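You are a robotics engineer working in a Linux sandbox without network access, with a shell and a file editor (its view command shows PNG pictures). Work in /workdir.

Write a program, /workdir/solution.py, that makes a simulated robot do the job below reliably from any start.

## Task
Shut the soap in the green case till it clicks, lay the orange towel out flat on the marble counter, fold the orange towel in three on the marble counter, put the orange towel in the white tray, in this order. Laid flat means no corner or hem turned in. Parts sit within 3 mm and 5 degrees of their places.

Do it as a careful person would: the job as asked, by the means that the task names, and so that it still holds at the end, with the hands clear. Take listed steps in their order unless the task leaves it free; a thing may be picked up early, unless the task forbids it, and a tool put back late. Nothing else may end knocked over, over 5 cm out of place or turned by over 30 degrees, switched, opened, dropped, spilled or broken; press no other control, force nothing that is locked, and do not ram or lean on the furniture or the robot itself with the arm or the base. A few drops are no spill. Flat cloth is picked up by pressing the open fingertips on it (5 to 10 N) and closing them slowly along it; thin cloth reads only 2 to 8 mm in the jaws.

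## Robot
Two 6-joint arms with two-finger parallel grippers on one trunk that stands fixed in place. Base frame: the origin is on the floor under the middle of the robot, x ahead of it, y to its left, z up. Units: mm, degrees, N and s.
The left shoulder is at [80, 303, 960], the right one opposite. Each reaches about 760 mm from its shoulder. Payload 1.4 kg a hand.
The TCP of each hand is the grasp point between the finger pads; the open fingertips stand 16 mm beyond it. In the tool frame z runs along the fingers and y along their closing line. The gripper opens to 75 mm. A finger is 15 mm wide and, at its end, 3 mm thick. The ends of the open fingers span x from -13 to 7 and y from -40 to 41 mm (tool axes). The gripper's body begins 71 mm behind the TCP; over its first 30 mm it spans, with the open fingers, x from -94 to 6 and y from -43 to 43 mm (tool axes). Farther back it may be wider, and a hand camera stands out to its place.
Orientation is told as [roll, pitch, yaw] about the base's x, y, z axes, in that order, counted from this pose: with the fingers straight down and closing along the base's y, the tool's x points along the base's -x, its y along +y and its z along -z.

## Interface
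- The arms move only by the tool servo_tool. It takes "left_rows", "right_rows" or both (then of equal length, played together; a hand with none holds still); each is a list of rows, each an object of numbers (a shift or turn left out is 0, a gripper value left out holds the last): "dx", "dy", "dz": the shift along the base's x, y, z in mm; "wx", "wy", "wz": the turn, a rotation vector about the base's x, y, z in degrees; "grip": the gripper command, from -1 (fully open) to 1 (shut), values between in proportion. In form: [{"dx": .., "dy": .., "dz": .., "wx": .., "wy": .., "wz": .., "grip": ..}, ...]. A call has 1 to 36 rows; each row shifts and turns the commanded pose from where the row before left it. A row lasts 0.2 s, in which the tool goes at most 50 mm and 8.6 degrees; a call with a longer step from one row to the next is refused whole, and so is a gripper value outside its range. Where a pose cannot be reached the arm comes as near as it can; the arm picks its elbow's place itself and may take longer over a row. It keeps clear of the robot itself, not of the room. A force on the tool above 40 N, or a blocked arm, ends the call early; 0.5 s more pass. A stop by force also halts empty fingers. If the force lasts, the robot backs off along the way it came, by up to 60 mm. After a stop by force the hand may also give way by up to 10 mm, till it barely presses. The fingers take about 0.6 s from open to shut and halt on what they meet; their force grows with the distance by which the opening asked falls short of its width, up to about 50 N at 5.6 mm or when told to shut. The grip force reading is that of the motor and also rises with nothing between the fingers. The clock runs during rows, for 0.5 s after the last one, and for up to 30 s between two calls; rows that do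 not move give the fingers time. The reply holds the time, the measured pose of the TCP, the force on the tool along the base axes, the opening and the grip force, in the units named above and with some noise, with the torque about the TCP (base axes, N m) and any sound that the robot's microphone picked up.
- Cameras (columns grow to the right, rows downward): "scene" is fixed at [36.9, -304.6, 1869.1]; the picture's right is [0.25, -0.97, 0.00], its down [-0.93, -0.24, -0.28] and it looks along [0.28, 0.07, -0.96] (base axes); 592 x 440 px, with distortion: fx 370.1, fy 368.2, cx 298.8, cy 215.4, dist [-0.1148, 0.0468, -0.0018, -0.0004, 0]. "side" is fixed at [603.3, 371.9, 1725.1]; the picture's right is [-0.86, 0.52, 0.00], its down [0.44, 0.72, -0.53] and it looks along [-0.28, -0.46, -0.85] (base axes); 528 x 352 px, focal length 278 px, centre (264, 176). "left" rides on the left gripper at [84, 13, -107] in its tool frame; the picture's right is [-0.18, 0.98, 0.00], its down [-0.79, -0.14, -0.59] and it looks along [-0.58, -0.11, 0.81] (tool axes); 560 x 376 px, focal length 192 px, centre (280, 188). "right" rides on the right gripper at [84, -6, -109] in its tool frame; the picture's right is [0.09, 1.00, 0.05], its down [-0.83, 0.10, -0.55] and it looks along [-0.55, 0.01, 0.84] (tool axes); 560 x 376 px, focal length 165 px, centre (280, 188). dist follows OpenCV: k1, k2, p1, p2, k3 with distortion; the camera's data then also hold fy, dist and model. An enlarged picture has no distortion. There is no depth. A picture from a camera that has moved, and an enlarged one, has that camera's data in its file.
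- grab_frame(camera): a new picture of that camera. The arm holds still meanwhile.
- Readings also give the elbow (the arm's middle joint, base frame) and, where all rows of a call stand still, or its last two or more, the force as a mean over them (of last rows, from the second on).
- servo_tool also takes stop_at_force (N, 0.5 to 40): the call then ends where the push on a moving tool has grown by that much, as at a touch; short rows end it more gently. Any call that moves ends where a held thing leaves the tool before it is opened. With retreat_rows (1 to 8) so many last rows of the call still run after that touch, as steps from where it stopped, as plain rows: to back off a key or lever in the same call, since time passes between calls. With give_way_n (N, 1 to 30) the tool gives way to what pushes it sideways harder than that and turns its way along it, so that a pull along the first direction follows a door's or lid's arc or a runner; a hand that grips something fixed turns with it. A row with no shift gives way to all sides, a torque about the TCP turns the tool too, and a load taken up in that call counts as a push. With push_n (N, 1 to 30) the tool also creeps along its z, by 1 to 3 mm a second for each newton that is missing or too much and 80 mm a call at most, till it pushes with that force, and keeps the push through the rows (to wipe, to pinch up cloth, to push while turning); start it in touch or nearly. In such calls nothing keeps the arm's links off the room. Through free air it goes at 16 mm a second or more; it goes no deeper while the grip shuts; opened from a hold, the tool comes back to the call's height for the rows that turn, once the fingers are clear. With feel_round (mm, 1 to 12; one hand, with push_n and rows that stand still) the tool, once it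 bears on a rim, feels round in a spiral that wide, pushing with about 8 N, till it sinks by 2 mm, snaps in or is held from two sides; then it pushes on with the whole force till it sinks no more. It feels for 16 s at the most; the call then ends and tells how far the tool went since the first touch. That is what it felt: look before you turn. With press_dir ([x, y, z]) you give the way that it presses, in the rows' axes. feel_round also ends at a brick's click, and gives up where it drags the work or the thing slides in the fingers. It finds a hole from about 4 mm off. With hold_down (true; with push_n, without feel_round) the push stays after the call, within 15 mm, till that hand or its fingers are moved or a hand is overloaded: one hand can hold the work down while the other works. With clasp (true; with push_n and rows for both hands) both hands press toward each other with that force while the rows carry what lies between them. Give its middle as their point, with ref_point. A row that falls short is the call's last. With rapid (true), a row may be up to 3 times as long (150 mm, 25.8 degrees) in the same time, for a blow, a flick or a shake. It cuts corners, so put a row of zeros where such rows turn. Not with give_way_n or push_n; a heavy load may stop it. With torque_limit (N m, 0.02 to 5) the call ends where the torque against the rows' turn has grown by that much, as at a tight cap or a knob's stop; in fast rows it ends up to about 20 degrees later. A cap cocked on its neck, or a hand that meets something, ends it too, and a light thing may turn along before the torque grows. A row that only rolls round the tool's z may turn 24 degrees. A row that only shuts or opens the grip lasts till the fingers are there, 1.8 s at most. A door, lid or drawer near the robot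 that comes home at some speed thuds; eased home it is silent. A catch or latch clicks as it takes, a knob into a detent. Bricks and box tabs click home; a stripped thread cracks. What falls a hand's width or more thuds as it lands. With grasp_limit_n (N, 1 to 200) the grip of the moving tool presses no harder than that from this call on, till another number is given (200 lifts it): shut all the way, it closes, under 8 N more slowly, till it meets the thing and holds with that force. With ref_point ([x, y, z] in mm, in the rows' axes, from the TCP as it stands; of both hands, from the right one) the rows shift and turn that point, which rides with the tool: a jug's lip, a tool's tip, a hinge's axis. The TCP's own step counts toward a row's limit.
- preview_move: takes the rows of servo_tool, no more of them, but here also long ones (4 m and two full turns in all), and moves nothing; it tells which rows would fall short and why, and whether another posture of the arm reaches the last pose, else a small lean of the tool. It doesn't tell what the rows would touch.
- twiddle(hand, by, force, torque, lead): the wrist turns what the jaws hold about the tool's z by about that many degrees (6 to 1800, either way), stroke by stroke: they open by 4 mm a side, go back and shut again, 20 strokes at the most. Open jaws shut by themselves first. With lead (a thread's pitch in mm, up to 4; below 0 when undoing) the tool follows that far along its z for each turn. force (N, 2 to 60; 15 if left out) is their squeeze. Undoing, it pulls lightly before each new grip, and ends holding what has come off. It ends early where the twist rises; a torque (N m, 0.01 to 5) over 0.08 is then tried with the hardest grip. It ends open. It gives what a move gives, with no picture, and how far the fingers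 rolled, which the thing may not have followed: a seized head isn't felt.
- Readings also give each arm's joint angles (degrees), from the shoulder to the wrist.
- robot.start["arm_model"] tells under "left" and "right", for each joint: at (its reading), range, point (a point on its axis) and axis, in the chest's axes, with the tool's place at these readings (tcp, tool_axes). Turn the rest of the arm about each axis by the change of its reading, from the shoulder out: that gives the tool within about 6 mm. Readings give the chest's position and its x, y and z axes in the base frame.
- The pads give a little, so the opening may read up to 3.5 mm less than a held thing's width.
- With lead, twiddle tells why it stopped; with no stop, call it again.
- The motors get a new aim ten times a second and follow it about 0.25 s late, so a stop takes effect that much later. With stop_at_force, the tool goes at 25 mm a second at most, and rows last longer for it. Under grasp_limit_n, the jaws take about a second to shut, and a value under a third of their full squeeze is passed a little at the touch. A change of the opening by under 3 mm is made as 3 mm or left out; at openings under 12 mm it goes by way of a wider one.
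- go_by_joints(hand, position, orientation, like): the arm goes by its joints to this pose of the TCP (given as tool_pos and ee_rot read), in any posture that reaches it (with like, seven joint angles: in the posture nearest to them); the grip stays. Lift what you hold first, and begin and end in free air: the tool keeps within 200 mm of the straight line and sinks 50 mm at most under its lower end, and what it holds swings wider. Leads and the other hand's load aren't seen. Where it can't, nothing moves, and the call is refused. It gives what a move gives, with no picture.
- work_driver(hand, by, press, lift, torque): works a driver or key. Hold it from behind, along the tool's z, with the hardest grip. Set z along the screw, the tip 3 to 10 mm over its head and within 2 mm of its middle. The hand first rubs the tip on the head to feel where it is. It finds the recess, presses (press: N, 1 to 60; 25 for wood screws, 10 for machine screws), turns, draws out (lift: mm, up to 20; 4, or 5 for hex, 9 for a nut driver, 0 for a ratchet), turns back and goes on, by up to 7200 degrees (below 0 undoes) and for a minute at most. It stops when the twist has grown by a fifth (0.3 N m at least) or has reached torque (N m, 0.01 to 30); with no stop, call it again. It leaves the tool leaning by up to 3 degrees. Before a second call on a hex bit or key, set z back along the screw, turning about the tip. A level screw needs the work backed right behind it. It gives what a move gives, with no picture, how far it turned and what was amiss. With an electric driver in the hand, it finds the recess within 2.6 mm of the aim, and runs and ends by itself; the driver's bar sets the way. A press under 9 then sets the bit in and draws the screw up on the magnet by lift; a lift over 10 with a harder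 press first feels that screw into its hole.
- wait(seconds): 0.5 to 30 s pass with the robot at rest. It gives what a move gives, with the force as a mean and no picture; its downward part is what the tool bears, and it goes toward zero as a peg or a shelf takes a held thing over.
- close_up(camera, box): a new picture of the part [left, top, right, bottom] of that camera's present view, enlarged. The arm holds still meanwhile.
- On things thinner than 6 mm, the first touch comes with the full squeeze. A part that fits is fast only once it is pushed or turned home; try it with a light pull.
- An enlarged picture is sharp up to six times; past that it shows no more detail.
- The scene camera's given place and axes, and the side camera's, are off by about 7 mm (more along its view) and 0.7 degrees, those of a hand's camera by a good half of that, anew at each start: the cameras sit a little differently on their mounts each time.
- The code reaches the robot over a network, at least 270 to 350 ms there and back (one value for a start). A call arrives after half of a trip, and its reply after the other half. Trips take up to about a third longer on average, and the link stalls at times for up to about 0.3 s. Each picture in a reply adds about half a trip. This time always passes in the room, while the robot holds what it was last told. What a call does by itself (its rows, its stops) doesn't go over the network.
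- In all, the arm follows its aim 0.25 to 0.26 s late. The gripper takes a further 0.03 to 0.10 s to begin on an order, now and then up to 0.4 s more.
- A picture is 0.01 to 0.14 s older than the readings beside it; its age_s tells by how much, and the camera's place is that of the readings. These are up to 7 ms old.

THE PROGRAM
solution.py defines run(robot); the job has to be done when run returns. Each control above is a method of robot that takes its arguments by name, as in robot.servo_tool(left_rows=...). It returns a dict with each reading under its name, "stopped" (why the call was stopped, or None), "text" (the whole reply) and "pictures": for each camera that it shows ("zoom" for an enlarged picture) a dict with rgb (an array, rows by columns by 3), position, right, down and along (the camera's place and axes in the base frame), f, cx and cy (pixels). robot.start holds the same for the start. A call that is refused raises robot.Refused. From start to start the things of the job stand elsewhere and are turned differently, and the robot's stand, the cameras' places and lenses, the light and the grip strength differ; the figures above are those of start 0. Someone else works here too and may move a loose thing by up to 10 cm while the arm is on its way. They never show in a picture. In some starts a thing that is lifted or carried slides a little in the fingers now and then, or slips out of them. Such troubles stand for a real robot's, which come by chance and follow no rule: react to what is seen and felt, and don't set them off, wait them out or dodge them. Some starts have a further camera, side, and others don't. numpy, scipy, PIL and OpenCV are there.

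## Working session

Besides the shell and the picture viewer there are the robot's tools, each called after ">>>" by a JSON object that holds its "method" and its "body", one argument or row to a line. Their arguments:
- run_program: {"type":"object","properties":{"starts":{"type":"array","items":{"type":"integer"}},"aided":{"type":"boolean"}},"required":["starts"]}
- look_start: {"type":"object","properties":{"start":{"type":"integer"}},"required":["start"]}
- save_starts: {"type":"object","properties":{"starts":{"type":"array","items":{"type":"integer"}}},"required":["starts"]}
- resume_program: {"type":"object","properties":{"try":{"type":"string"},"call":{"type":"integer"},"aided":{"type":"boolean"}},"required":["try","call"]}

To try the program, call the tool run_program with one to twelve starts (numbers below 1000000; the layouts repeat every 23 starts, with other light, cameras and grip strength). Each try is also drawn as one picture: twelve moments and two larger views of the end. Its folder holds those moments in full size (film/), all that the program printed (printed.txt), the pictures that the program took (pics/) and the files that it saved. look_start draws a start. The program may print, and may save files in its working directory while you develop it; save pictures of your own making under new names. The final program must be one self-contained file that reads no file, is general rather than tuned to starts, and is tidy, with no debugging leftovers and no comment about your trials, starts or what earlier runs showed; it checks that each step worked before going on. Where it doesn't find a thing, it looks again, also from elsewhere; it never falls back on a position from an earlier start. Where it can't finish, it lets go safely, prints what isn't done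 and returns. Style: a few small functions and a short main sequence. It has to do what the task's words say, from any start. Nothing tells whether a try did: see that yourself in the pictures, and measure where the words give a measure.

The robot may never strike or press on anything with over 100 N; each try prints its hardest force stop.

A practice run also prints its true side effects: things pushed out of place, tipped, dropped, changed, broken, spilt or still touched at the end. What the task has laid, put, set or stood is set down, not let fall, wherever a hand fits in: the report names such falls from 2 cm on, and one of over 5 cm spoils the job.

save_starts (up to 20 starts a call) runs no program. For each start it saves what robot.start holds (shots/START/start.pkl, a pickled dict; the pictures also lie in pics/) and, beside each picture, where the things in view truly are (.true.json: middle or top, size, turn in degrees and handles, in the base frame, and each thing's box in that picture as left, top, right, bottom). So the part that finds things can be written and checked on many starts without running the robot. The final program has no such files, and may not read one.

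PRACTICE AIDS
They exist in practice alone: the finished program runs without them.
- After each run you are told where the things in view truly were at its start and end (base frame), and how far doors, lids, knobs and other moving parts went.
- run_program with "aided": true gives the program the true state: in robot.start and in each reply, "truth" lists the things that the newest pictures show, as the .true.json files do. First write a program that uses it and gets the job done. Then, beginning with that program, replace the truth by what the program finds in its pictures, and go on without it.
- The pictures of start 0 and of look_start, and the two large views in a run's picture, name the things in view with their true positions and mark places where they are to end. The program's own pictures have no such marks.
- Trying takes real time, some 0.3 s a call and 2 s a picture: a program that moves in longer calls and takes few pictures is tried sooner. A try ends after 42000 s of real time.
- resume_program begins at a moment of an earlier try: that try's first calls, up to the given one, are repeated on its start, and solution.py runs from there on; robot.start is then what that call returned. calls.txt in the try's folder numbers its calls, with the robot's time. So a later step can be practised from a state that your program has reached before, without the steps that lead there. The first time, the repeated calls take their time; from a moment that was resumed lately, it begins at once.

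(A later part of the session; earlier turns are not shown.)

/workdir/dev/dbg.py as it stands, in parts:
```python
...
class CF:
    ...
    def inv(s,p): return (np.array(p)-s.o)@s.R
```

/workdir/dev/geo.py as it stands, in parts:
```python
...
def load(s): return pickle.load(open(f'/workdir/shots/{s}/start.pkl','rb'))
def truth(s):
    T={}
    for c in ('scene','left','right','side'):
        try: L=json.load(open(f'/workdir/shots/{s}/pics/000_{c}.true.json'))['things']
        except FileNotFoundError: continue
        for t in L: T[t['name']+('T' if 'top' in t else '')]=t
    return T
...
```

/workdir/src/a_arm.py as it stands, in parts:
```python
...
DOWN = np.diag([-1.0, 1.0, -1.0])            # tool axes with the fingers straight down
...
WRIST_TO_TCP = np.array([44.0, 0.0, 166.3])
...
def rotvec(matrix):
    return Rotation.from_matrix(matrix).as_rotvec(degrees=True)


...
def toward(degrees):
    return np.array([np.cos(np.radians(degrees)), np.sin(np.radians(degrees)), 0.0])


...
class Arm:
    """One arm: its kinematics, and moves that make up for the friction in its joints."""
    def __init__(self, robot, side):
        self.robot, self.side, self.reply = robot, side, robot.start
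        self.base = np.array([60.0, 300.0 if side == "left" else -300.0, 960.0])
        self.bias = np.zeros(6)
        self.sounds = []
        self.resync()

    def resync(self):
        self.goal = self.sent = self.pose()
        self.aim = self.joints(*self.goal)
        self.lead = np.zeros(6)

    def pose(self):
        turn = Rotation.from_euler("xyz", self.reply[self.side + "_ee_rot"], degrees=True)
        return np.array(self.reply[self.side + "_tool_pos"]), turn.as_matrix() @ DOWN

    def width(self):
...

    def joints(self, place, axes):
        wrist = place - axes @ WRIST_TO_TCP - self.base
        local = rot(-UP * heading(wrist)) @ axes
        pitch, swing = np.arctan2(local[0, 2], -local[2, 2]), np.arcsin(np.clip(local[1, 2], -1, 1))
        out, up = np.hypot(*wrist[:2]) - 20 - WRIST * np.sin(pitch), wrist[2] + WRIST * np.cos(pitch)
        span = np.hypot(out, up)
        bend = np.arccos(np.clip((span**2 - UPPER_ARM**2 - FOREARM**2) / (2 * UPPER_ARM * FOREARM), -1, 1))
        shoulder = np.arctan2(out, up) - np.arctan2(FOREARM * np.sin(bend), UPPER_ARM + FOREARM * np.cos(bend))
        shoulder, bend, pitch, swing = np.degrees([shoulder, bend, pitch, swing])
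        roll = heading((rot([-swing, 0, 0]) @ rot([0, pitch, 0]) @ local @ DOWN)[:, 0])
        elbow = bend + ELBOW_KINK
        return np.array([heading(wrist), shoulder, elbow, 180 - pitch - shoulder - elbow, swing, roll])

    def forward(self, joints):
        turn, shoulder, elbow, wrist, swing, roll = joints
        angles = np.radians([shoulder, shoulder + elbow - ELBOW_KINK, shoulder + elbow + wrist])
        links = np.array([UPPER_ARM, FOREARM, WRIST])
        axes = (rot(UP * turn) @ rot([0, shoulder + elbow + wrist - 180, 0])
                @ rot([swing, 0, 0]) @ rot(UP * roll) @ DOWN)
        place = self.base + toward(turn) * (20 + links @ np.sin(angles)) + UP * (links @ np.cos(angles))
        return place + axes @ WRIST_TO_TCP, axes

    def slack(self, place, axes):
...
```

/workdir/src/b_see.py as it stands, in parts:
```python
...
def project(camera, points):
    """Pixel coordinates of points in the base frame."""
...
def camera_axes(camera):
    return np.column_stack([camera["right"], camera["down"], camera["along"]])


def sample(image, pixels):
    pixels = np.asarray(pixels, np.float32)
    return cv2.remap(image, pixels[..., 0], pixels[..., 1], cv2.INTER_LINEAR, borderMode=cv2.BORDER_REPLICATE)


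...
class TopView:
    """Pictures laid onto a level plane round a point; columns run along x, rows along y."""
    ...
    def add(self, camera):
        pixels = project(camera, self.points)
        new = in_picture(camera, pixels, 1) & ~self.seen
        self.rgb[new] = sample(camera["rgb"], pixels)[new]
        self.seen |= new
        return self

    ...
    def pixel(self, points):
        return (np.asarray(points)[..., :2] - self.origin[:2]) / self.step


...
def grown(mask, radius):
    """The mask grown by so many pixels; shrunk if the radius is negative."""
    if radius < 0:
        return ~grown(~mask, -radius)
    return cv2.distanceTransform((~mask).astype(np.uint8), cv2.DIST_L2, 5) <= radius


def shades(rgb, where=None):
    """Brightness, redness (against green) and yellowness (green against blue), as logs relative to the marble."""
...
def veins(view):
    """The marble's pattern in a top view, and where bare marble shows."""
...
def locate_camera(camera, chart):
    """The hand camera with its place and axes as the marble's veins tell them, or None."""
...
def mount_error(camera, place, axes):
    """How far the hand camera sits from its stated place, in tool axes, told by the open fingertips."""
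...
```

```bash
cd /workdir && cat src/b_see.py && cat dev/geo.py dev/dbg.py dev/t5.py && cat solution.py
```

```text
from a_arm import *


# ---------------------------------------------------------------- pictures

def project(camera, points):
    """Pixel coordinates of points in the base frame."""
    local = (np.asarray(points, float) - camera["position"]) @ camera_axes(camera)
    x, y = (local[..., i] / np.maximum(local[..., 2], 1.0) for i in (0, 1))
    if "dist" in camera:
        k1, k2, p1, p2, k3 = camera["dist"]
        r = np.minimum(x * x + y * y, 2.0)
        gain = 1 + k1 * r + k2 * r**2 + k3 * r**3
        x, y = x * gain + 2 * p1 * x * y + p2 * (r + 2 * x * x), y * gain + p1 * (r + 2 * y * y) + 2 * p2 * x * y
    return np.stack([camera["f"] * x + camera["cx"], camera.get("fy", camera["f"]) * y + camera["cy"]], -1) - 0.5


def camera_axes(camera):
    return np.column_stack([camera["right"], camera["down"], camera["along"]])


def sample(image, pixels):
    pixels = np.asarray(pixels, np.float32)
    return cv2.remap(image, pixels[..., 0], pixels[..., 1], cv2.INTER_LINEAR, borderMode=cv2.BORDER_REPLICATE)


def in_picture(camera, pixels, margin=0):
    return np.all((pixels >= margin) & (pixels <= np.array(camera["rgb"].shape[1::-1]) - 1 - margin), -1)


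class TopView:
    """Pictures laid onto a level plane round a point; columns run along x, rows along y."""

    def __init__(self, middle, half, step):
        self.origin, self.step = np.asarray(middle, float) - np.r_[np.broadcast_to(half, 2), 0], step
        columns, rows = (2 * np.broadcast_to(half, 2) / step).astype(int)
        self.points = self.place(np.stack(np.meshgrid(np.arange(columns), np.arange(rows)), -1))
        self.rgb = np.zeros((rows, columns, 3), np.float32)
        self.seen = np.zeros((rows, columns), bool)

    def add(self, camera):
        pixels = project(camera, self.points)
        new = in_picture(camera, pixels, 1) & ~self.seen
        self.rgb[new] = sample(camera["rgb"], pixels)[new]
        self.seen |= new
        return self

    def place(self, pixels):
        pixels = np.asarray(pixels, float)
        return self.origin + self.step * np.concatenate([pixels, 0 * pixels[..., :1]], -1)

    def pixel(self, points):
        return (np.asarray(points)[..., :2] - self.origin[:2]) / self.step


def survey(robot, middle, half, step=1.0):
    """A sharp top view, pieced together from close-ups of the scene camera."""
    view, scene = TopView(middle, half, step), robot.start["pictures"]["scene"]
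    size = np.array(scene["rgb"].shape[1::-1], float)
    tile = 0.9 * size * min(1.0, step * scene["f"] / np.linalg.norm(scene["position"] - middle))
    pixels = project(scene, view.points[::8, ::8]).reshape(-1, 2)
    pixels = pixels[in_picture(scene, pixels)]
    if len(pixels) == 0:
        return view
    low, high = np.maximum(pixels.min(0) - 4, 0), np.minimum(pixels.max(0) + 4, size)
    tile = (high - low) / np.ceil((high - low) / tile - 0.15).clip(1)
    for cell in np.unique((pixels - low) // tile, axis=0):
        box = np.r_[np.maximum(low + cell * tile - 3, 0), np.minimum(low + (cell + 1) * tile + 3, size)]
        view.add(robot.close_up(camera="scene", box=box.tolist())["pictures"]["zoom"])
    return view


def blur(image, sigma):
    return cv2.GaussianBlur(np.asarray(image, np.float32), (0, 0), sigma)


def grown(mask, radius):
    """The mask grown by so many pixels; shrunk if the radius is negative."""
    if radius < 0:
        return ~grown(~mask, -radius)
    return cv2.distanceTransform((~mask).astype(np.uint8), cv2.DIST_L2, 5) <= radius


def shades(rgb, where=None):
    """Brightness, redness (against green) and yellowness (green against blue), as logs relative to the marble."""
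    logs = np.log(blur(rgb, 0.7) + 6)
    values = np.stack([logs.max(-1), logs[..., 0] - logs[..., 1], logs[..., 1] - logs[..., 2]], -1)
    pale = values.reshape(-1, 3)[::7] if where is None else values[where][::7]
    pale = pale[(np.abs(pale[:, 1] - 0.05) < 0.3) & (pale[:, 1] + pale[:, 2] < 0.5)]
    if len(pale) > 20:
        values -= np.median(pale[pale[:, 0] > np.percentile(pale[:, 0], 95) - 0.45], 0)
    return np.moveaxis(values, -1, 0)


def veins(view):
    """The marble's pattern in a top view, and where bare marble shows."""
    bright, red, yellow = shades(view.rgb, view.seen)
    bare = grown(view.seen & (bright > -0.6) & (np.abs(red) < 0.13) & (np.abs(yellow) < 0.2), -3)
    weight, tint = bare.astype(np.float32), red + yellow - 0.5 * bright
    fine, coarse = (blur(tint * weight, s) / (blur(weight, s) + 1e-3) for s in (1.2, 5.0))
    return np.clip(fine - coarse, -0.05, 0.05) * weight, bare


def moved_camera(camera, position, axes):
    return dict(camera, position=position, right=axes[:, 0], down=axes[:, 1], along=axes[:, 2])


def match_veins(camera, chart, middle, search):
    """Pairs of places on the chart and pixels of the camera that show the same veins."""
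    view, half = TopView(middle, 170, chart.step).add(camera), 18
    pattern, bare = veins(view)
    cover = cv2.blur(bare.astype(np.float32), (2 * half, 2 * half))
    padded, places, pixels = np.pad(chart.pattern, search + half), [], []
    for row in range(half, len(pattern) - half, half):
        for column in range(half, len(pattern) - half, half):
            place = view.place([column, row])
            x, y = np.round(chart.pixel(place)).astype(int)
            if cover[row, column] < 0.65 or not (0 <= y < chart.seen.shape[0] and 0 <= x < chart.seen.shape[1]):
                continue
            scores = cv2.matchTemplate(padded[y:y + 2 * (search + half), x:x + 2 * (search + half)],
                                       pattern[row - half:row + half, column - half:column + half],
                                       cv2.TM_CCORR_NORMED)
            _, best, _, (u, v) = cv2.minMaxLoc(scores[1:-1, 1:-1])
            if best > 0.45:
                fine = [(c - a) / max(4 * b - 2 * a - 2 * c, 1e-3) for a, b, c in (scores[v + 1, u:u + 3], scores[v:v + 3, u + 1])]
                places.append(chart.place(np.array([x + u, y + v]) + 1 - search + np.clip(fine, -1, 1)))
                pixels.append(project(camera, place))
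    return np.array(places), np.array(pixels)


def locate_camera(camera, chart):
    """The hand camera with its place and axes as the marble's veins tell them, or None."""
    lens = np.array([[camera["f"], 0, camera["cx"] - 0.5], [0, camera["f"], camera["cy"] - 0.5], [0, 0, 1]])
    middle = np.r_[(camera["position"] + 60 * camera["along"])[:2], chart.origin[2]]
    for search, tolerance in ((55, 5.0), (6, 2.0)):
        places, pixels = match_veins(camera, chart, middle, search)
        if len(places) < 10:
            return None
        _, good = cv2.findHomography(places[:, :2], pixels, cv2.RANSAC, tolerance, maxIters=5000)
        if good is None or good.sum() < 10:
            return None
        axes = camera_axes(camera)
        turn, shift = cv2.solvePnPRefineLM(places[good[:, 0] > 0] - middle, pixels[good[:, 0] > 0], lens, None,
                                           cv2.Rodrigues(axes.T)[0], axes.T @ (middle - camera["position"])[:, None])
        axes = cv2.Rodrigues(turn)[0].T
        camera = moved_camera(camera, middle - axes @ shift[:, 0], axes)
        camera["matches"] = int(good.sum())
    return camera


def fingertips(camera, guesses):
    """Pixels of the two fingertips, found as the ends of dark wedges near their expected pixels."""
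    bright = shades(camera["rgb"])[0]
    across = unit(guesses[1] - guesses[0])
    outward, found = np.array([across[1], -across[0]]), []
    for guess in guesses:
        points = np.argwhere(bright < -0.5)[:, ::-1]
        points = points[np.linalg.norm(points - guess, axis=1) < 0.11 * camera["f"]]
        if len(points) < 100:
            return None
        height = points @ outward
        found.append(points[height > np.sort(height)[-5] - 0.006 * camera["f"]].mean(0))
    return np.array(found)


OPEN_TIPS = np.array([[0.0, -38.3, TIP], [0.0, 38.3, TIP]])


def mount_error(camera, place, axes):
    """How far the hand camera sits from its stated place, in tool axes, told by the open fingertips."""
    tips = place + OPEN_TIPS @ axes.T
    found = fingertips(camera, project(camera, tips))
    if found is None:
        return None
    fit = optimize.least_squares(lambda e: (project(camera, tips - axes @ e) - found).ravel(), np.zeros(3))
    return fit.x if np.linalg.norm(fit.x) < 15 and np.abs(fit.fun).max() < 5 else None
import pickle,cv2,numpy as np,json
def load(s): return pickle.load(open(f'/workdir/shots/{s}/start.pkl','rb'))
def truth(s):
    T={}
    for c in ('scene','left','right','side'):
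        try: L=json.load(open(f'/workdir/shots/{s}/pics/000_{c}.true.json'))['things']
        except FileNotFoundError: continue
        for t in L: T[t['name']+('T' if 'top' in t else '')]=t
    return T
def project(c,P):
    d=np.asarray(P,float)-c['position']
    z=d@c['along'];x=d@c['right']/z;y=d@c['down']/z
    if 'dist' in c:
        k1,k2,p1,p2,k3=c['dist'];r=x*x+y*y;g=1+k1*r+k2*r*r+k3*r**3
        x,y=x*g+2*p1*x*y+p2*(r+2*x*x),y*g+p1*(r+2*y*y)+2*p2*x*y
    return np.stack([c['f']*x+c['cx'],c.get('fy',c['f'])*y+c['cy']],-1)
def top(c,z,x0,x1,y0,y1,mm):
    X,Y=np.meshgrid(np.arange(x1,x0,-mm),np.arange(y1,y0,-mm),indexing='ij')
    uv=project(c,np.stack([X,Y,X*0+z],-1)).astype('f4')
    return cv2.remap(c['rgb'],uv[...,0]-.5,uv[...,1]-.5,cv2.INTER_CUBIC)
import numpy as np,cv2,pickle,time
from geo import project
np.set_printoptions(suppress=True,linewidth=200,precision=1)
def things(r):
    T={}
    for t in r.get('truth',[]): T[t['name']+('T' if 'top' in t else '')]=t
    return T
def zoom(robot,P,mm,cam='scene',cams=None):
    c=(cams or robot.start['pictures'])[cam];u,v=project(c,P);h=mm*c['f']/np.linalg.norm(c['position']-P)
    H,W=c['rgb'].shape[:2]
    return robot.close_up(camera=cam,box=[float(max(0,u-h)),float(max(0,v-h)),float(min(W,u+h)),float(min(H,v+h))])
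def extra(r): return {k:v for k,v in r.items() if not k.startswith(('left','right','chest','stopped')) and k not in('text','truth','pictures','time_s','arm_model') and v}
def log(a,tag=''):
    p,R=a.pose()
    print(tag,'t',a.reply['time_s'],'goal',a.goal[0],'err',p-a.goal[0],'F',a.reply.get(a.side+'_mean force',a.reply[a.side+'_contact_force']),'w',a.width(),extra(a.reply) or '')
def tw(r):
    t=things(r).get('orange towel')
    if t: print('   towel',np.array(t['own_corners']).astype(int).tolist(),t['lies_open'],t['top_z'])
    return t
import os
def startno(): return int(os.getcwd().split('start')[-1].split('_')[0])
class CF:
    def __init__(s,T):
        s.o=np.array(T['marble counterT']['top']);s.yaw=T['marble counterT']['yaw']+90;a=np.radians(s.yaw);s.R=np.array([[np.cos(a),-np.sin(a),0],[np.sin(a),np.cos(a),0],[0,0,1]])
    def __call__(s,x,y,z=0): return s.o+s.R@[x,y,z]
    def inv(s,p): return (np.array(p)-s.o)@s.R
import sys; sys.path[:0]=['/workdir/dev','/workdir/src']
from b_see import *
from dbg import *
class Rb: pass
for s in(5,9,11,20):
    D=pickle.load(open(f'runs/013_start{s}/data.pkl','rb'));ch=D['map'];ch.pattern=veins(ch)[0]
    E={t[0]:mount_error(t[3],*t[2]) for t in D['tips'] if t[1]>70};print('==',s,E)
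    rb=Rb();rb.start=pickle.load(open(f'shots/{s}/start.pkl','rb'))
    out={'left':[],'right':[]}
    for side,tag,(p,R),cam,T in D['shots']:
        cam=dict(cam,position=cam['position']+R@E[side]);t=time.time()
        c=locate_camera(cam,ch)
        if c is None: print(side,tag,'none');continue
        Q=camera_axes(c)@np.linalg.inv(camera_axes(cam));p2=c['position']+Q@(p-cam['position']);a=Arm(rb,side)
        out[side].append(np.r_[p2-p,rotvec(Q),c['matches']])
        if s==9: print(side[0],tag[:5],c['matches'],'dp',p2-p,'dR',rotvec(Q),'tool',rotvec(R.T@Q@R),'q',a.joints(p,R).round(),'dq',a.joints(p2,Q@R)-a.joints(p,R))
    for k,v in out.items(): print(k,np.mean(v,0),np.std(v,0),np.min(v,0)[-1])
print(time.time()-t)
import sys; sys.path[:0]=['/workdir/dev','/workdir/src']
from b_see import *
from dbg import *
def run(robot):
    T=things(robot.start);A=[Arm(robot,'right'),Arm(robot,'left')];F=CF(T);z=F.o[2]
    together(A,[a.park_rows() for a in A])
    r=robot.grab_frame(camera='scene');T=things(r);D=dict(T=T,scene=r['pictures']['scene'],shots=[],tips=[])
    D['map']=survey(robot,F(0,-200),(260,560))
    def shot(a,tag):
        r=robot.close_up(camera=a.side,box=[120,20,440,235]);D['shots'].append((a.side,tag,a.pose(),r['pictures']['zoom'],things(r)))
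    def tips(a):
        D['tips'].append((a.side,a.width(),a.pose(),robot.close_up(camera=a.side,box=[200,125,360,232])['pictures']['zoom']))
    rng=np.random.default_rng(1)
    for a in A:
        a.play(a.swing_to(np.clip(a.joints(F(-90,-200,170),tool_axes(0,15)),LOW,HIGH)))
        k=0
        while k<9:
            p=F(rng.uniform(-100,40),rng.uniform(-400,-120),rng.uniform(60,90));az=heading(p-a.base);yaw=az+rng.uniform(-100,100)
            R=tool_axes(yaw,rng.uniform(0,25),yaw)
            if a.slack(p,R)<0: continue
            k+=1;a.move(p,R);shot(a,'free')
        for w in(0,30,75): a.jaws(w);tips(a)
        if a.side=='left':
            for nm in('small soap cake','green soap case','soap case lid'):
                for h in(75,40):
                    t=things(robot.grab_frame(camera='scene')).get(nm,T[nm]);p=np.array(t['centre'])+UP*h
                    o=[tool_axes(t['yaw']+s,l,t['yaw']+s) for l in(0,10,20,30) for s in(90,-90)]
                    R=next((R for R in o if a.slack(p,R)>0),None)
                    if R is not None: a.move(p,R);shot(a,nm)
        a.move(F(-120,-100,150));a.play(a.park_rows())
    pickle.dump(D,open('data.pkl','wb'))
```

```bash
cd /workdir && cat > dev/t6.py <<'E'
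import sys; sys.path[:0]=['/workdir/dev','/workdir/src']
from b_see import *
import pickle
rows=[]
for s in(5,9,11,20):
    D=pickle.load(open(f'runs/013_start{s}/data.pkl','rb'))
    r=[]
    for t in D['tips']:
        if t[1]>70 or t[1]<5:
            im=t[3]['rgb'].copy();p,R=t[2]
            for g in project(t[3],p+np.array([[0,-t[1]/2-.8,16],[0,t[1]/2+.8,16]])@R.T): cv2.circle(im,tuple(g.round().astype(int).tolist()),4,(255,0,0),1)
            r.append(cv2.resize(im,(420,282)))
    rows.append(np.hstack(r))
cv2.imwrite('v/a.png',np.vstack(rows)[...,::-1])
E
python dev/t6.py
```

```text
(no output)
```

View /workdir/v/a.png

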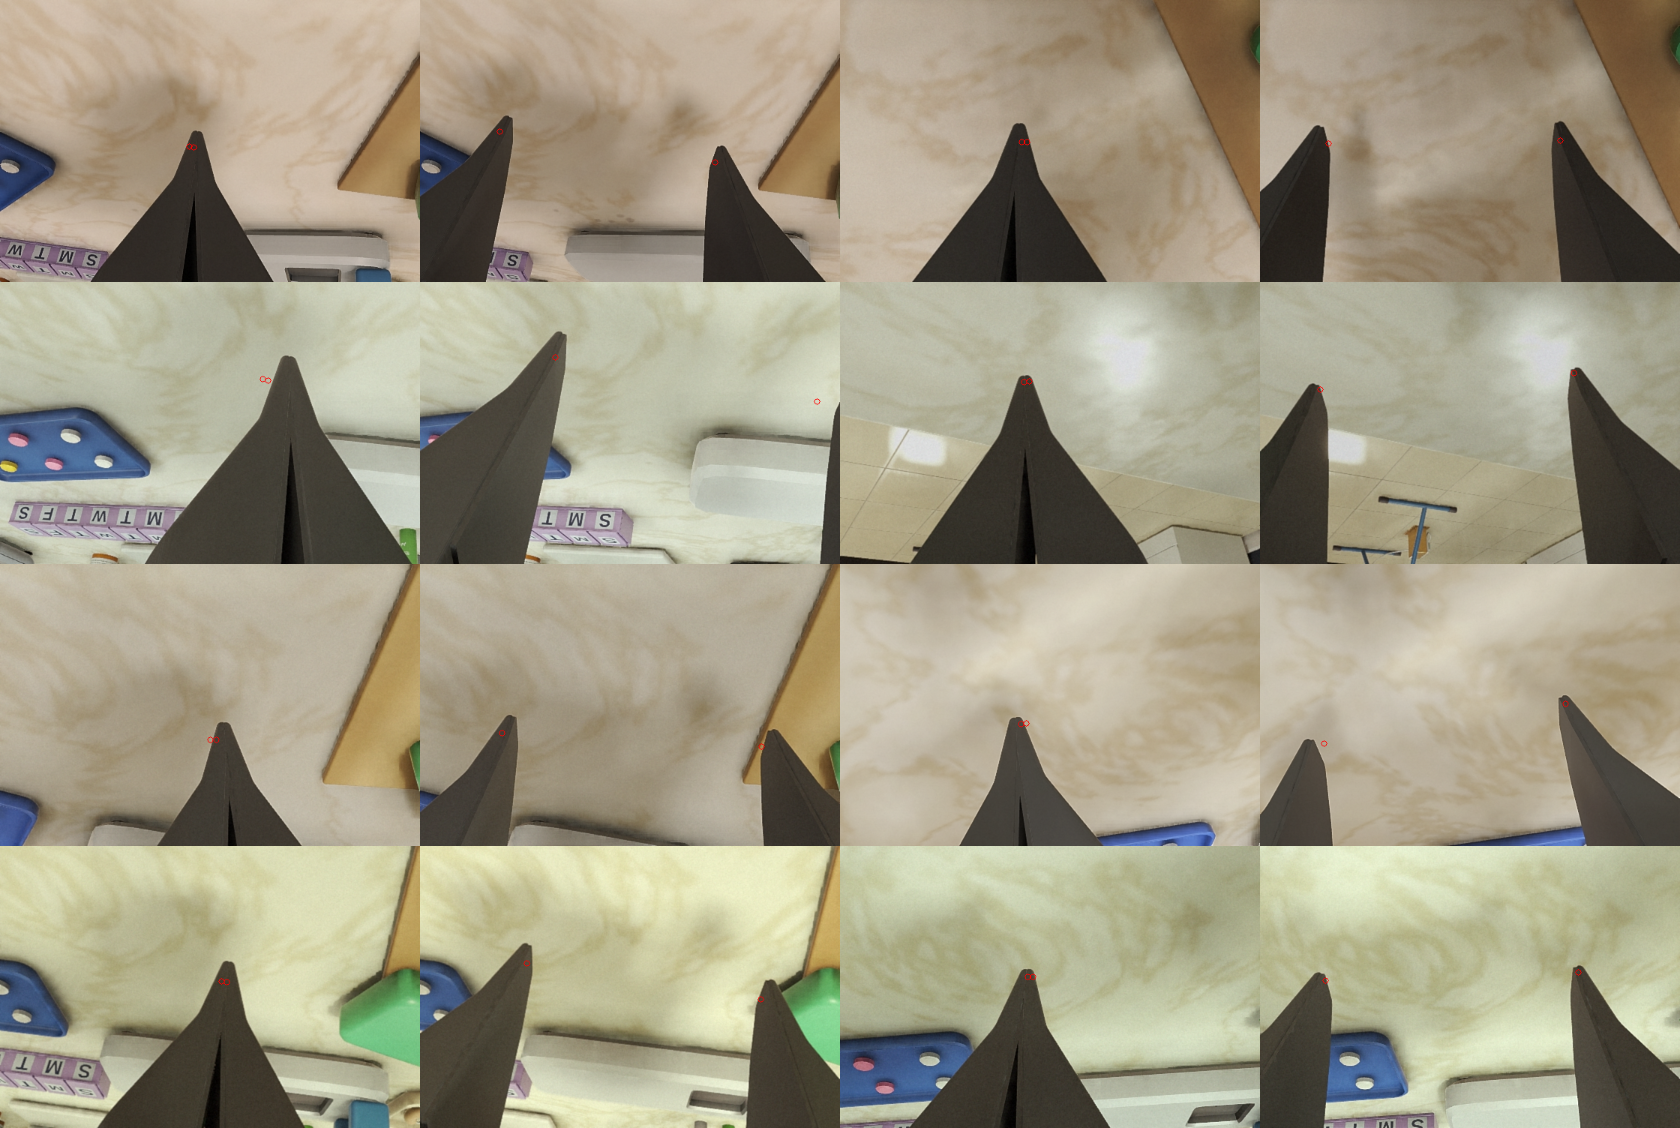

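```bash
cd /workdir && cat > dev/t6.py <<'E'
import sys; sys.path[:0]=['/workdir/dev','/workdir/src']
from b_see import *
import pickle
rows=[]
for s in(5,9,11):
    D=pickle.load(open(f'runs/013_start{s}/data.pkl','rb'))
    rows.append(D['map'].rgb.transpose(1,0,2)[::-1,::-1])
    print(D['T']['orange towel'])
cv2.imwrite('v/a.png',np.vstack(rows[:2])[...,::-1])
E
python dev/t6.py; ls runs/012_start1/pics | head -30
```

```text
{'name': 'orange towel', 'centre': [446.0, -393.0, 785.0], 'corners': [[597.0, -343.0, 774.0], [351.0, -343.0, 780.0], [364.0, -482.0, 772.0], [537.0, -440.0, 797.0]], 'top_z': 820.0, 'own_corners': [[384.0, -315.0, 769.0], [524.0, -375.0, 769.0], [597.0, -343.0, 774.0], [364.0, -482.0, 772.0]], 'lies_open': 0.33}
{'name': 'orange towel', 'centre': [466.0, -431.0, 785.0], 'corners': [[587.0, -387.0, 787.0], [372.0, -382.0, 781.0], [386.0, -519.0, 772.0], [562.0, -475.0, 805.0]], 'top_z': 826.0, 'own_corners': [[406.0, -355.0, 769.0], [543.0, -411.0, 769.0], [584.0, -390.0, 802.0], [386.0, -519.0, 772.0]], 'lies_open': 0.31}
{'name': 'orange towel', 'centre': [355.0, -433.0, 775.0], 'corners': [[290.0, -349.0, 765.0], [218.0, -488.0, 762.0], [479.0, -500.0, 766.0], [507.0, -483.0, 764.0]], 'top_z': 812.0, 'own_corners': [[333.0, -338.0, 759.0], [433.0, -447.0, 759.0], [507.0, -483.0, 764.0], [218.0, -488.0, 762.0]], 'lies_open': 0.35}
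000_left.json
000_left.png
000_right.json
000_right.png
000_scene.json
000_scene.png
000_side.json
000_side.png
002_zoom.json
002_zoom.png
010_zoom.json
010_zoom.png
023_zoom.json
023_zoom.png[ WARN:0@0.511] global loadsave.cpp:1063 imwrite_ Unsupported depth image for selected encoder is fallbacked to CV_8U.
```

View /workdir/v/a.png

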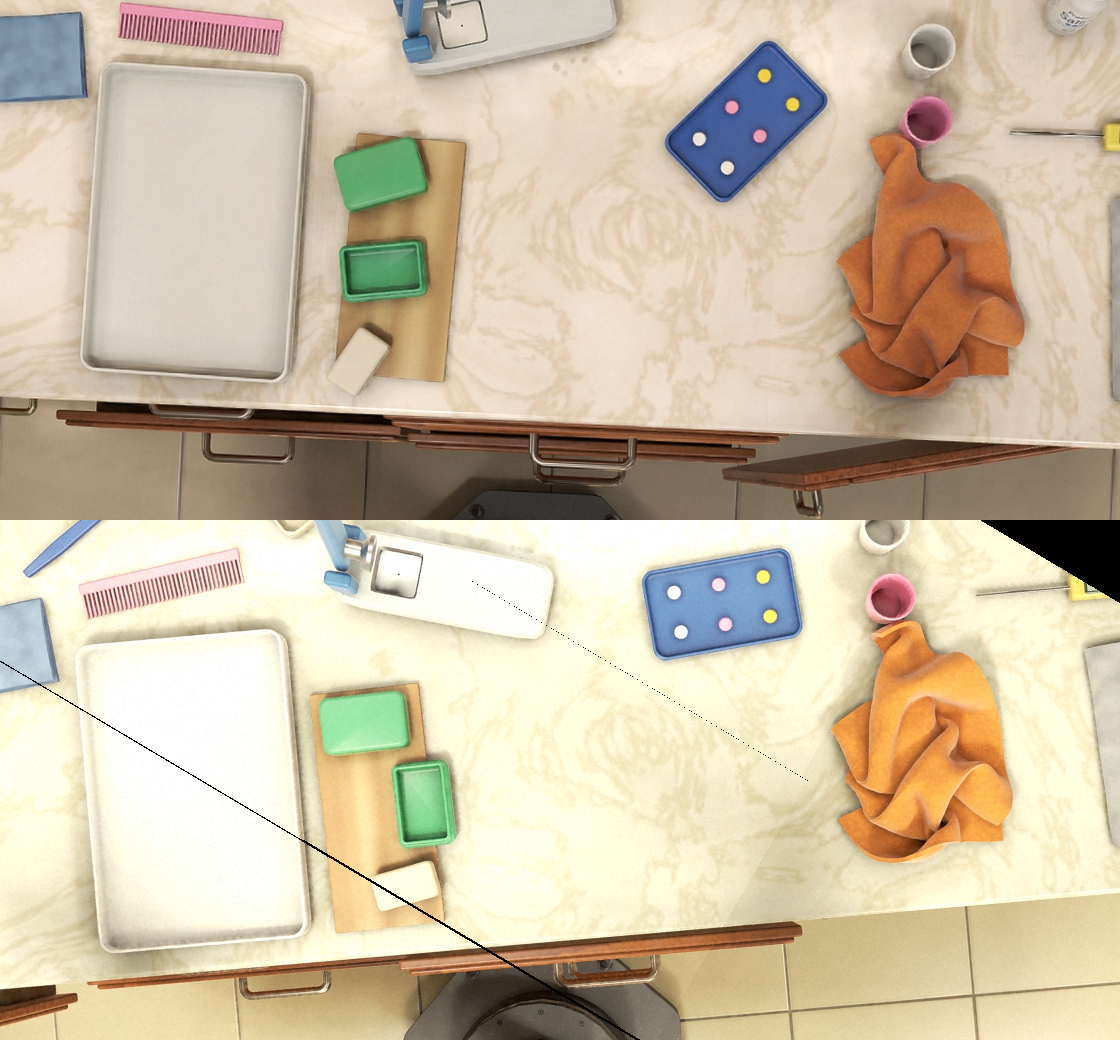

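```bash
cd /workdir && sed -i 's/OPEN_TIPS = np.array(\[\[0.0, -38.3, TIP\], \[0.0, 38.3, TIP\]\])/OPEN_TIPS = np.array([[4.0, -38.3, TIP], [4.0, 38.3, TIP]])/' src/b_see.py && cat > dev/t5.py <<'E'
import sys; sys.path[:0]=['/workdir/dev','/workdir/src']
from b_see import *
from dbg import *
class Rb: pass
for s in(5,9,11,20):
    D=pickle.load(open(f'runs/013_start{s}/data.pkl','rb'));ch=D['map'];ch.pattern=veins(ch)[0]
    E={t[0]:mount_error(t[3],*t[2]) for t in D['tips'] if t[1]>70};print('==',s,E)
    rb=Rb();rb.start=pickle.load(open(f'shots/{s}/start.pkl','rb'))
    out={'left':[],'right':[]};dat={'left':[],'right':[]}
    for side,tag,(p,R),cam,T in D['shots']:
        if E[side] is None: continue
        cam=dict(cam,position=cam['position']+R@E[side]);t=time.time()
        c=locate_camera(cam,ch)
        if c is None: print(side,tag,'none');continue
        Q=camera_axes(c)@np.linalg.inv(camera_axes(cam));p2=c['position']+Q@(p-cam['position']);a=Arm(rb,side)
        if c['matches']<25: continue
        out[side].append(np.r_[p2-p,rotvec(Q),c['matches']]);dat[side].append((p,R,p2,Q@R))
    for k,v in out.items():
        if not v: continue
        print(k,len(v),np.mean(v,0),np.std(v,0),np.min(v,0)[-1]);a=Arm(rb,k)
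        def res(x):
            o=[]
            for p,R,p2,R2 in dat[k]:
                q,S=a.forward(a.joints(p,R)+x[:6]);o.append(np.r_[(q+x[6:]-p2)/2,rotvec(S@R2.T)/.5])
            return np.r_[np.ravel(o),x[:6]/1.5,x[6:]/12]
        f=optimize.least_squares(res,np.zeros(9));print('    fit',f.x,'res',f.fun[:-9].reshape(-1,6).std(0)*[2,2,2,.5,.5,.5])
print(time.time()-t)
E
python dev/t5.py
```

```text
== 5 {'right': array([ 0.3, -1.8, -4.1]), 'left': array([-3.4,  1.2,  1.2])}
left 10 [ -4.2 -14.7  -0.3   0.6  -0.9   1.4  82.8] [ 0.7  3.7  1.6  1.7  0.4  0.2 27.7] 25.0
    fit [  0.7   1.5  -1.   -0.6   1.    0.5 -13.  -17.9   6.6] res [0.8 3.5 1.3 1.8 0.4 0.2]
right 9 [ -1.5 -23.7   1.   -1.5   1.7   2.1 120.1] [ 4.6  3.4  1.5  0.7  0.3  0.1 12.3] 101.0
    fit [ -0.1  -0.    1.    1.3  -0.5   2.2   7.  -17.2   4.8] res [3.2 3.1 0.9 0.4 0.3 0.1]
== 9 {'right': None, 'left': array([0.3, 0.4, 3.9])}
left 13 [ -6.8 -15.3   2.4  -1.   -2.9  -0.8  70.5] [ 2.3  1.5  0.5  0.3  0.4  0.2 25.4] 25.0
    fit [ -0.8  -0.5  -0.3  -1.9   1.2  -0.2 -12.9  -6.3  -3.1] res [1.9 1.8 1.2 0.2 0.3 0.2]
== 11 {'right': None, 'left': array([-1.8,  1.8,  5.4])}
left 11 [-4.2  6.   1.4  1.1 -2.2  1.1 89.1] [ 1.9  3.5  1.4  0.6  0.3  0.3 32.7] 29.0
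    fit [-0.8  0.1  0.1 -0.6  2.6  1.6 -5.7  7.2  3.2] res [2.1 3.7 1.8 0.3 0.3 0.2]
== 20 {'right': None, 'left': array([0.9, 0.8, 2. ])}
left 12 [ 6.7 -0.  -0.6  2.5 -1.2 -1.4 77.2] [ 2.   1.7  2.3  0.3  0.4  0.2 30.6] 32.0
    fit [-0.6  0.   0.4  0.9  2.3 -1.   7.9 -6.3  0.9] res [1.5 1.7 1.6 0.3 0.2 0.1]
0.2408292293548584
```

```bash
cd /workdir && python - <<'E'
import re
s=open('src/a_arm.py').read()
s=s.replace('''        self.bias = np.zeros(6)
        self.sounds = []
        self.resync()
''','''        self.bias = np.zeros(6)
        self.offset, self.twist = np.zeros(3), np.eye(3)     # from the readings to where the tool is seen to be
        self.resync()
''')
s=s.replace('''        return np.array(self.reply[self.side + "_tool_pos"]), turn.as_matrix() @ DOWN
''','''        return self.offset + self.reply[self.side + "_tool_pos"], self.twist @ turn.as_matrix() @ DOWN

    def correct(self, shift, turn):
        """Takes note that the tool truly is shifted and turned by this much."""
        self.offset, self.twist = self.offset + shift, turn @ self.twist
        self.goal, self.sent = ((place + shift, turn @ axes) for place, axes in (self.goal, self.sent))
''')
s=s.replace('''    def joints(self, place, axes):
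        wrist = place - axes @ WRIST_TO_TCP - self.base
''','''    def joints(self, place, axes):
        axes = self.twist.T @ axes
        wrist = place - self.offset - axes @ WRIST_TO_TCP - self.base
''')
s=s.replace('''        return place + axes @ WRIST_TO_TCP, axes
''','''        return place + axes @ WRIST_TO_TCP + self.offset, self.twist @ axes
''')
open('src/a_arm.py','w').write(s)
E
cat > dev/t6.py <<'E'
import sys; sys.path[:0]=['/workdir/dev','/workdir/src']
from b_see import *
import geo
from dbg import CF
for s in range(40):
    st=geo.load(s);T=geo.truth(s);F=CF(T);c=st['pictures']['scene']
    P=np.array([F(x,y) for x,y in[(-157,290),(170,290),(-157,-720),(170,-660)]])
    px=project(c,P);m=np.minimum(px,np.array(c['rgb'].shape[1::-1])-px).min(1)
    print(s,F.o.round(),round(F.yaw),c['position'].round(),round(c['f']),m.round())
E
python dev/t6.py
```

```text
0 [494. -35. 762.] -4 [  37. -305. 1869.] 370 [153.  97. 134. 133.]
1 [404. 146. 758.] 6 [ 634. -279. 1885.] 442 [143.  68. 106.   1.]
2 [416. 264. 765.] 3 [ 245.  -44. 1989.] 352 [ 67.  70.  89. 107.]
3 [392.  -6. 756.] 3 [  84. -315. 1902.] 431 [118.  79. 131. 121.]
4 [431.  62. 761.] 6 [ 226. -230. 1930.] 413 [124.  60. 146. 127.]
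5 [483. 144. 766.] -2 [ 282.  -45. 1979.] 321 [ 89.  89.  90. 106.]
6 [528. 223. 763.] 3 [ 569.   79. 1963.] 367 [138.  55. 142. 154.]
7 [462. 152. 764.] -2 [ 307.  111. 1963.] 376 [ 41.  63. 100. 100.]
8 [472. 219. 768.] 7 [ 100.   18. 1936.] 429 [104.  69. 150.  64.]
9 [424. 113. 766.] 5 [ 366. -173. 1950.] 450 [122.  78. 100.   9.]
10 [388. 452. 761.] 7 [ 145. -205. 1931.] 328 [ 97.  73. 114. 168.]
11 [395. 137. 757.] -3 [ 316. -252. 1936.] 409 [ 95. 112.  76.  22.]
12 [498. 184. 756.] 6 [ 487.  -55. 1961.] 414 [133. 106. 120.  69.]
13 [415. 237. 758.] 4 [ 238. -306. 1924.] 362 [ 78.  75.  73. 100.]
14 [445. 215. 769.] 6 [ 379.  209. 1956.] 311 [101.  48. 129. 148.]
15 [582.  95. 765.] 2 [ 225.  -10. 1926.] 433 [136.  93. 103.  30.]
16 [385. 164. 772.] 3 [ 350. -327. 1942.] 394 [ 81. 121.  75.  43.]
17 [422. 266. 765.] 4 [  29.  -68. 1940.] 452 [ 88. 106. 131. 131.]
18 [502. 227. 770.] -3 [ 566. -249. 1953.] 404 [146.  90. 102.  16.]
19 [437. 149. 771.] 5 [ 156. -220. 1952.] 400 [143.  65. 137. 130.]
20 [394. 114. 764.] -4 [ 295. -353. 1942.] 366 [ 97. 132.  74.  47.]
21 [413. 610. 768.] 1 [ 278. -148. 1962.] 334 [103.  92. 103. 139.]
22 [550. 270. 771.] -6 [ 268. -122. 1990.] 340 [ 76.  66.  97. 129.]
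23 [494. -35. 770.] -4 [ 585. -273. 1912.] 414 [123. 101. 118. 104.]
24 [393. 246. 758.] 6 [ 177. -160. 1947.] 331 [ 84.  56. 107. 158.]
25 [516. 269. 772.] 3 [ 420.  -45. 1995.] 415 [114.  92. 102.  31.]
26 [581. 205. 768.] 3 [ 104.  -38. 2282.] 536 [127. 137. 118. 145.]
27 [530.  71. 764.] 6 [ 466. -201. 1933.] 424 [135.  81.  86.   2.]
28 [483. 144. 771.] -2 [ 450. -283. 1957.] 427 [106.  97.  78.   8.]
29 [535.  73. 768.] 3 [ 567.  250. 1873.] 322 [115.  52. 119. 137.]
30 [505. -99. 773.] -2 [ -61. -513. 2199.] 548 [140.  71. 108. 106.]
31 [429. 163. 767.] 7 [ 472.  273. 1900.] 341 [113.  38. 130. 145.]
32 [424. 113. 772.] 5 [ 167.   39. 1940.] 395 [ 76. 124. 109.  64.]
33 [388. 452. 755.] 7 [ 227.   26. 1994.] 406 [125.  71. 139. 155.]
34 [395. 137. 772.] -3 [ 565. -228. 1912.] 422 [127.  74. 133.  27.]
35 [443. 229. 769.] 6 [  60. -201. 1924.] 427 [121.  66. 147. 133.]
36 [468. 190. 770.] 4 [ 169.  -75. 1954.] 432 [129.  92. 108. 121.]
37 [445. 214. 767.] 5 [ 235.  114. 1964.] 368 [ 78. 130.  96.  69.]
38 [534.  44. 763.] 2 [ 249.    1. 1920.] 389 [ 89. 105. 109.  62.]
39 [385. 164. 767.] 3 [ -15. -102. 1936.] 433 [109. 126. 127. 142.]
```

```bash
cd /workdir && cat > src/c_counter.py <<'E'
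from b_see import *


# ---------------------------------------------------------------- the counter

def blobs(mask, least=1):
    """The connected parts of a mask with at least so many pixels, largest first."""
    _, labels, stats, _ = cv2.connectedComponentsWithStats(mask.astype(np.uint8))
    return [labels == i for i in 1 + np.argsort(-stats[1:, 4]) if stats[i, 4] >= least]


def outline(mask):
    contours, _ = cv2.findContours(mask.astype(np.uint8), cv2.RETR_EXTERNAL, cv2.CHAIN_APPROX_NONE)
    return max(contours, key=len)[:, 0].astype(np.float32)


def orange_cloth(view, where):
    """Mask of the largest orange thing in that part of a top view, or None."""
    _, red, yellow = shades(view.rgb, view.seen & where)
    cores = blobs(grown(view.seen & where & (red > 0.28) & (yellow > 0.35), -6 / view.step), 3000 / view.step**2)
    if not cores:
        return None
    core = max(cores, key=lambda blob: np.median(red[blob]) * blob.sum()**0.25)
    rich = (red + yellow > 0.4 * np.median((red + yellow)[core])) & (red > 0.4 * np.median(red[core]))
    rich &= view.seen & (yellow > 0.15) & grown(core, 25 / view.step)
    return ndimage.binary_fill_holes(blobs(grown(grown(rich, -1.5), 1.5))[0])


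def front_edge(view):
    """A point on the counter's front edge, and the heading that leads from it onto the counter."""
    bright, red, yellow = shades(view.rgb, view.seen)
    marble = view.seen & (bright > -0.35) & (np.abs(red) < 0.08) & (np.abs(yellow) < 0.14)
    tone = (bright - np.abs(red) - np.abs(yellow)).astype(np.float32)
    middle, best = view.points.mean((0, 1)), []
    depth, length = np.meshgrid(np.arange(-400, 200, view.step), np.arange(-700, 700, 8.0))
    for angle in np.arange(-15, 15, 0.25):
        pixels = view.pixel(middle + depth[..., None] * toward(angle) + length[..., None] * toward(angle + 90))
        tones, bare = sample(tone, pixels), sample(marble.astype(np.float32), pixels)
        inside = ndimage.uniform_filter1d(bare, 4, axis=1)[:, 7:]
        scores = (np.clip(np.abs(tones[:, 4:-3] - tones[:, :-7]) - 0.03, 0, 0.15) * inside).mean(0)
        best.append((scores.max(), angle, depth[0, scores.argmax() + 3]))
    _, angle, depth = max(best)
    return middle + depth * toward(angle), angle
E
cat > dev/t6.py <<'E'
import sys; sys.path[:0]=['/workdir/dev','/workdir/src']
from c_counter import *
import geo,time
from dbg import CF
for s in range(40):
    st=geo.load(s);T=geo.truth(s);F=CF(T);c=st['pictures']['scene'];t=time.time()
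    v=TopView([500,F(0,-200)[1],765],(420,720),3).add(c)
    p,a=front_edge(v);m=orange_cloth(v,(v.points-p)@toward(a)>0)
    print(s,F.inv(p)[0].round(),round(a-F.yaw,1),None if m is None else (m.sum()*9,F.inv(v.points[m].mean(0))[:2].round()),round(time.time()-t,2))
E
python dev/t6.py
```

```text
0 -171.0 -1.0 (np.int64(32895), array([  12., -609.])) 0.32
1 -153.0 -0.8 (np.int64(31716), array([  29., -612.])) 0.31
2 -160.0 0.0 (np.int64(30618), array([ -12., -583.])) 0.31
3 -175.0 -0.2 (np.int64(31284), array([  21., -609.])) 0.32
4 -162.0 0.0 (np.int64(28719), array([   4., -573.])) 0.31
5 -161.0 -0.8 (np.int64(30717), array([ -11., -566.])) 0.32
6 -149.0 0.0 (np.int64(33471), array([ -27., -599.])) 0.26
7 -146.0 0.5 (np.int64(30384), array([   5., -605.])) 0.28
8 -149.0 0.5 (np.int64(25767), array([   1., -612.])) 0.27
9 -160.0 -0.2 (np.int64(30276), array([  -5., -565.])) 0.31
10 -156.0 -0.5 (np.int64(26604), array([ -10., -589.])) 0.35
11 -157.0 0.0 (np.int64(33345), array([ -16., -579.])) 0.34
12 -162.0 -0.2 None 0.37
13 -148.0 -0.5 (np.int64(29718), array([  -8., -587.])) 0.36
14 -173.0 -0.5 (np.int64(30267), array([ -30., -604.])) 0.32
15 -139.0 -0.5 (np.int64(32769), array([  51., -619.])) 0.31
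16 -159.0 -1.0 (np.int64(31284), array([  -3., -599.])) 0.3
17 -140.0 -1.0 (np.int64(35622), array([  19., -623.])) 0.29
18 -153.0 -0.2 (np.int64(33066), array([ -30., -627.])) 0.28
19 -158.0 1.0 (np.int64(33345), array([ -11., -602.])) 0.28
20 -153.0 -0.2 (np.int64(35991), array([ -17., -614.])) 0.28
21 -162.0 1.0 (np.int64(25542), array([ -22., -549.])) 0.31
22 -169.0 0.0 (np.int64(30717), array([  -3., -558.])) 0.34
23 -162.0 -0.8 (np.int64(25758), array([  24., -594.])) 0.32
24 -163.0 0.5 (np.int64(30582), array([  27., -614.])) 0.29
25 -158.0 0.5 (np.int64(34227), array([   8., -578.])) 0.25
26 -172.0 0.2 (np.int64(31554), array([  23., -638.])) 0.24
27 -161.0 -0.8 (np.int64(30591), array([   0., -578.])) 0.23
28 -149.0 -0.2 (np.int64(32445), array([  -1., -544.])) 0.25
29 -168.0 -1.2 (np.int64(32337), array([ -55., -606.])) 0.24
30 -129.0 -0.5 None 0.32
31 -157.0 -0.5 (np.int64(32553), array([ -33., -596.])) 0.34
32 -169.0 0.2 (np.int64(28125), array([   3., -569.])) 0.36
33 -162.0 -1.2 (np.int64(26487), array([ -20., -591.])) 0.34
34 -184.0 1.5 (np.int64(33894), array([ -35., -580.])) 0.33
35 -156.0 -0.5 (np.int64(32985), array([ -13., -599.])) 0.33
36 -171.0 0.5 (np.int64(34452), array([ -10., -598.])) 0.31
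37 -178.0 0.8 (np.int64(29511), array([  -3., -611.])) 0.33
38 -158.0 0.0 (np.int64(32535), array([  39., -602.])) 0.35
39 -177.0 -0.2 (np.int64(29529), array([  -2., -632.])) 0.28
```

```bash
cd /workdir && cat > dev/t6.py <<'E'
import sys; sys.path[:0]=['/workdir/dev','/workdir/src']
from c_counter import *
import geo,time
from dbg import CF
o=[]
for s in (12,30):
    st=geo.load(s);T=geo.truth(s);F=CF(T);c=st['pictures']['scene'];t=time.time()
    v=TopView([500,F(0,-200)[1],765],(420,720),2).add(c);o.append(v.rgb.transpose(1,0,2)[::-1,::-1])
    x,y=v.pixel(T['orange towel']['centre']).astype(int);print(v.rgb[y,x],shades(v.rgb,v.seen)[:,y,x])
cv2.imwrite('v/a.png',np.hstack(o)[...,::-1].astype('u1'))
E
python dev/t6.py
```

```text
[151.  84.  56.] [-0.3  0.5  0.3]
[195. 117.  89.] [0.1 0.4 0.2]
```

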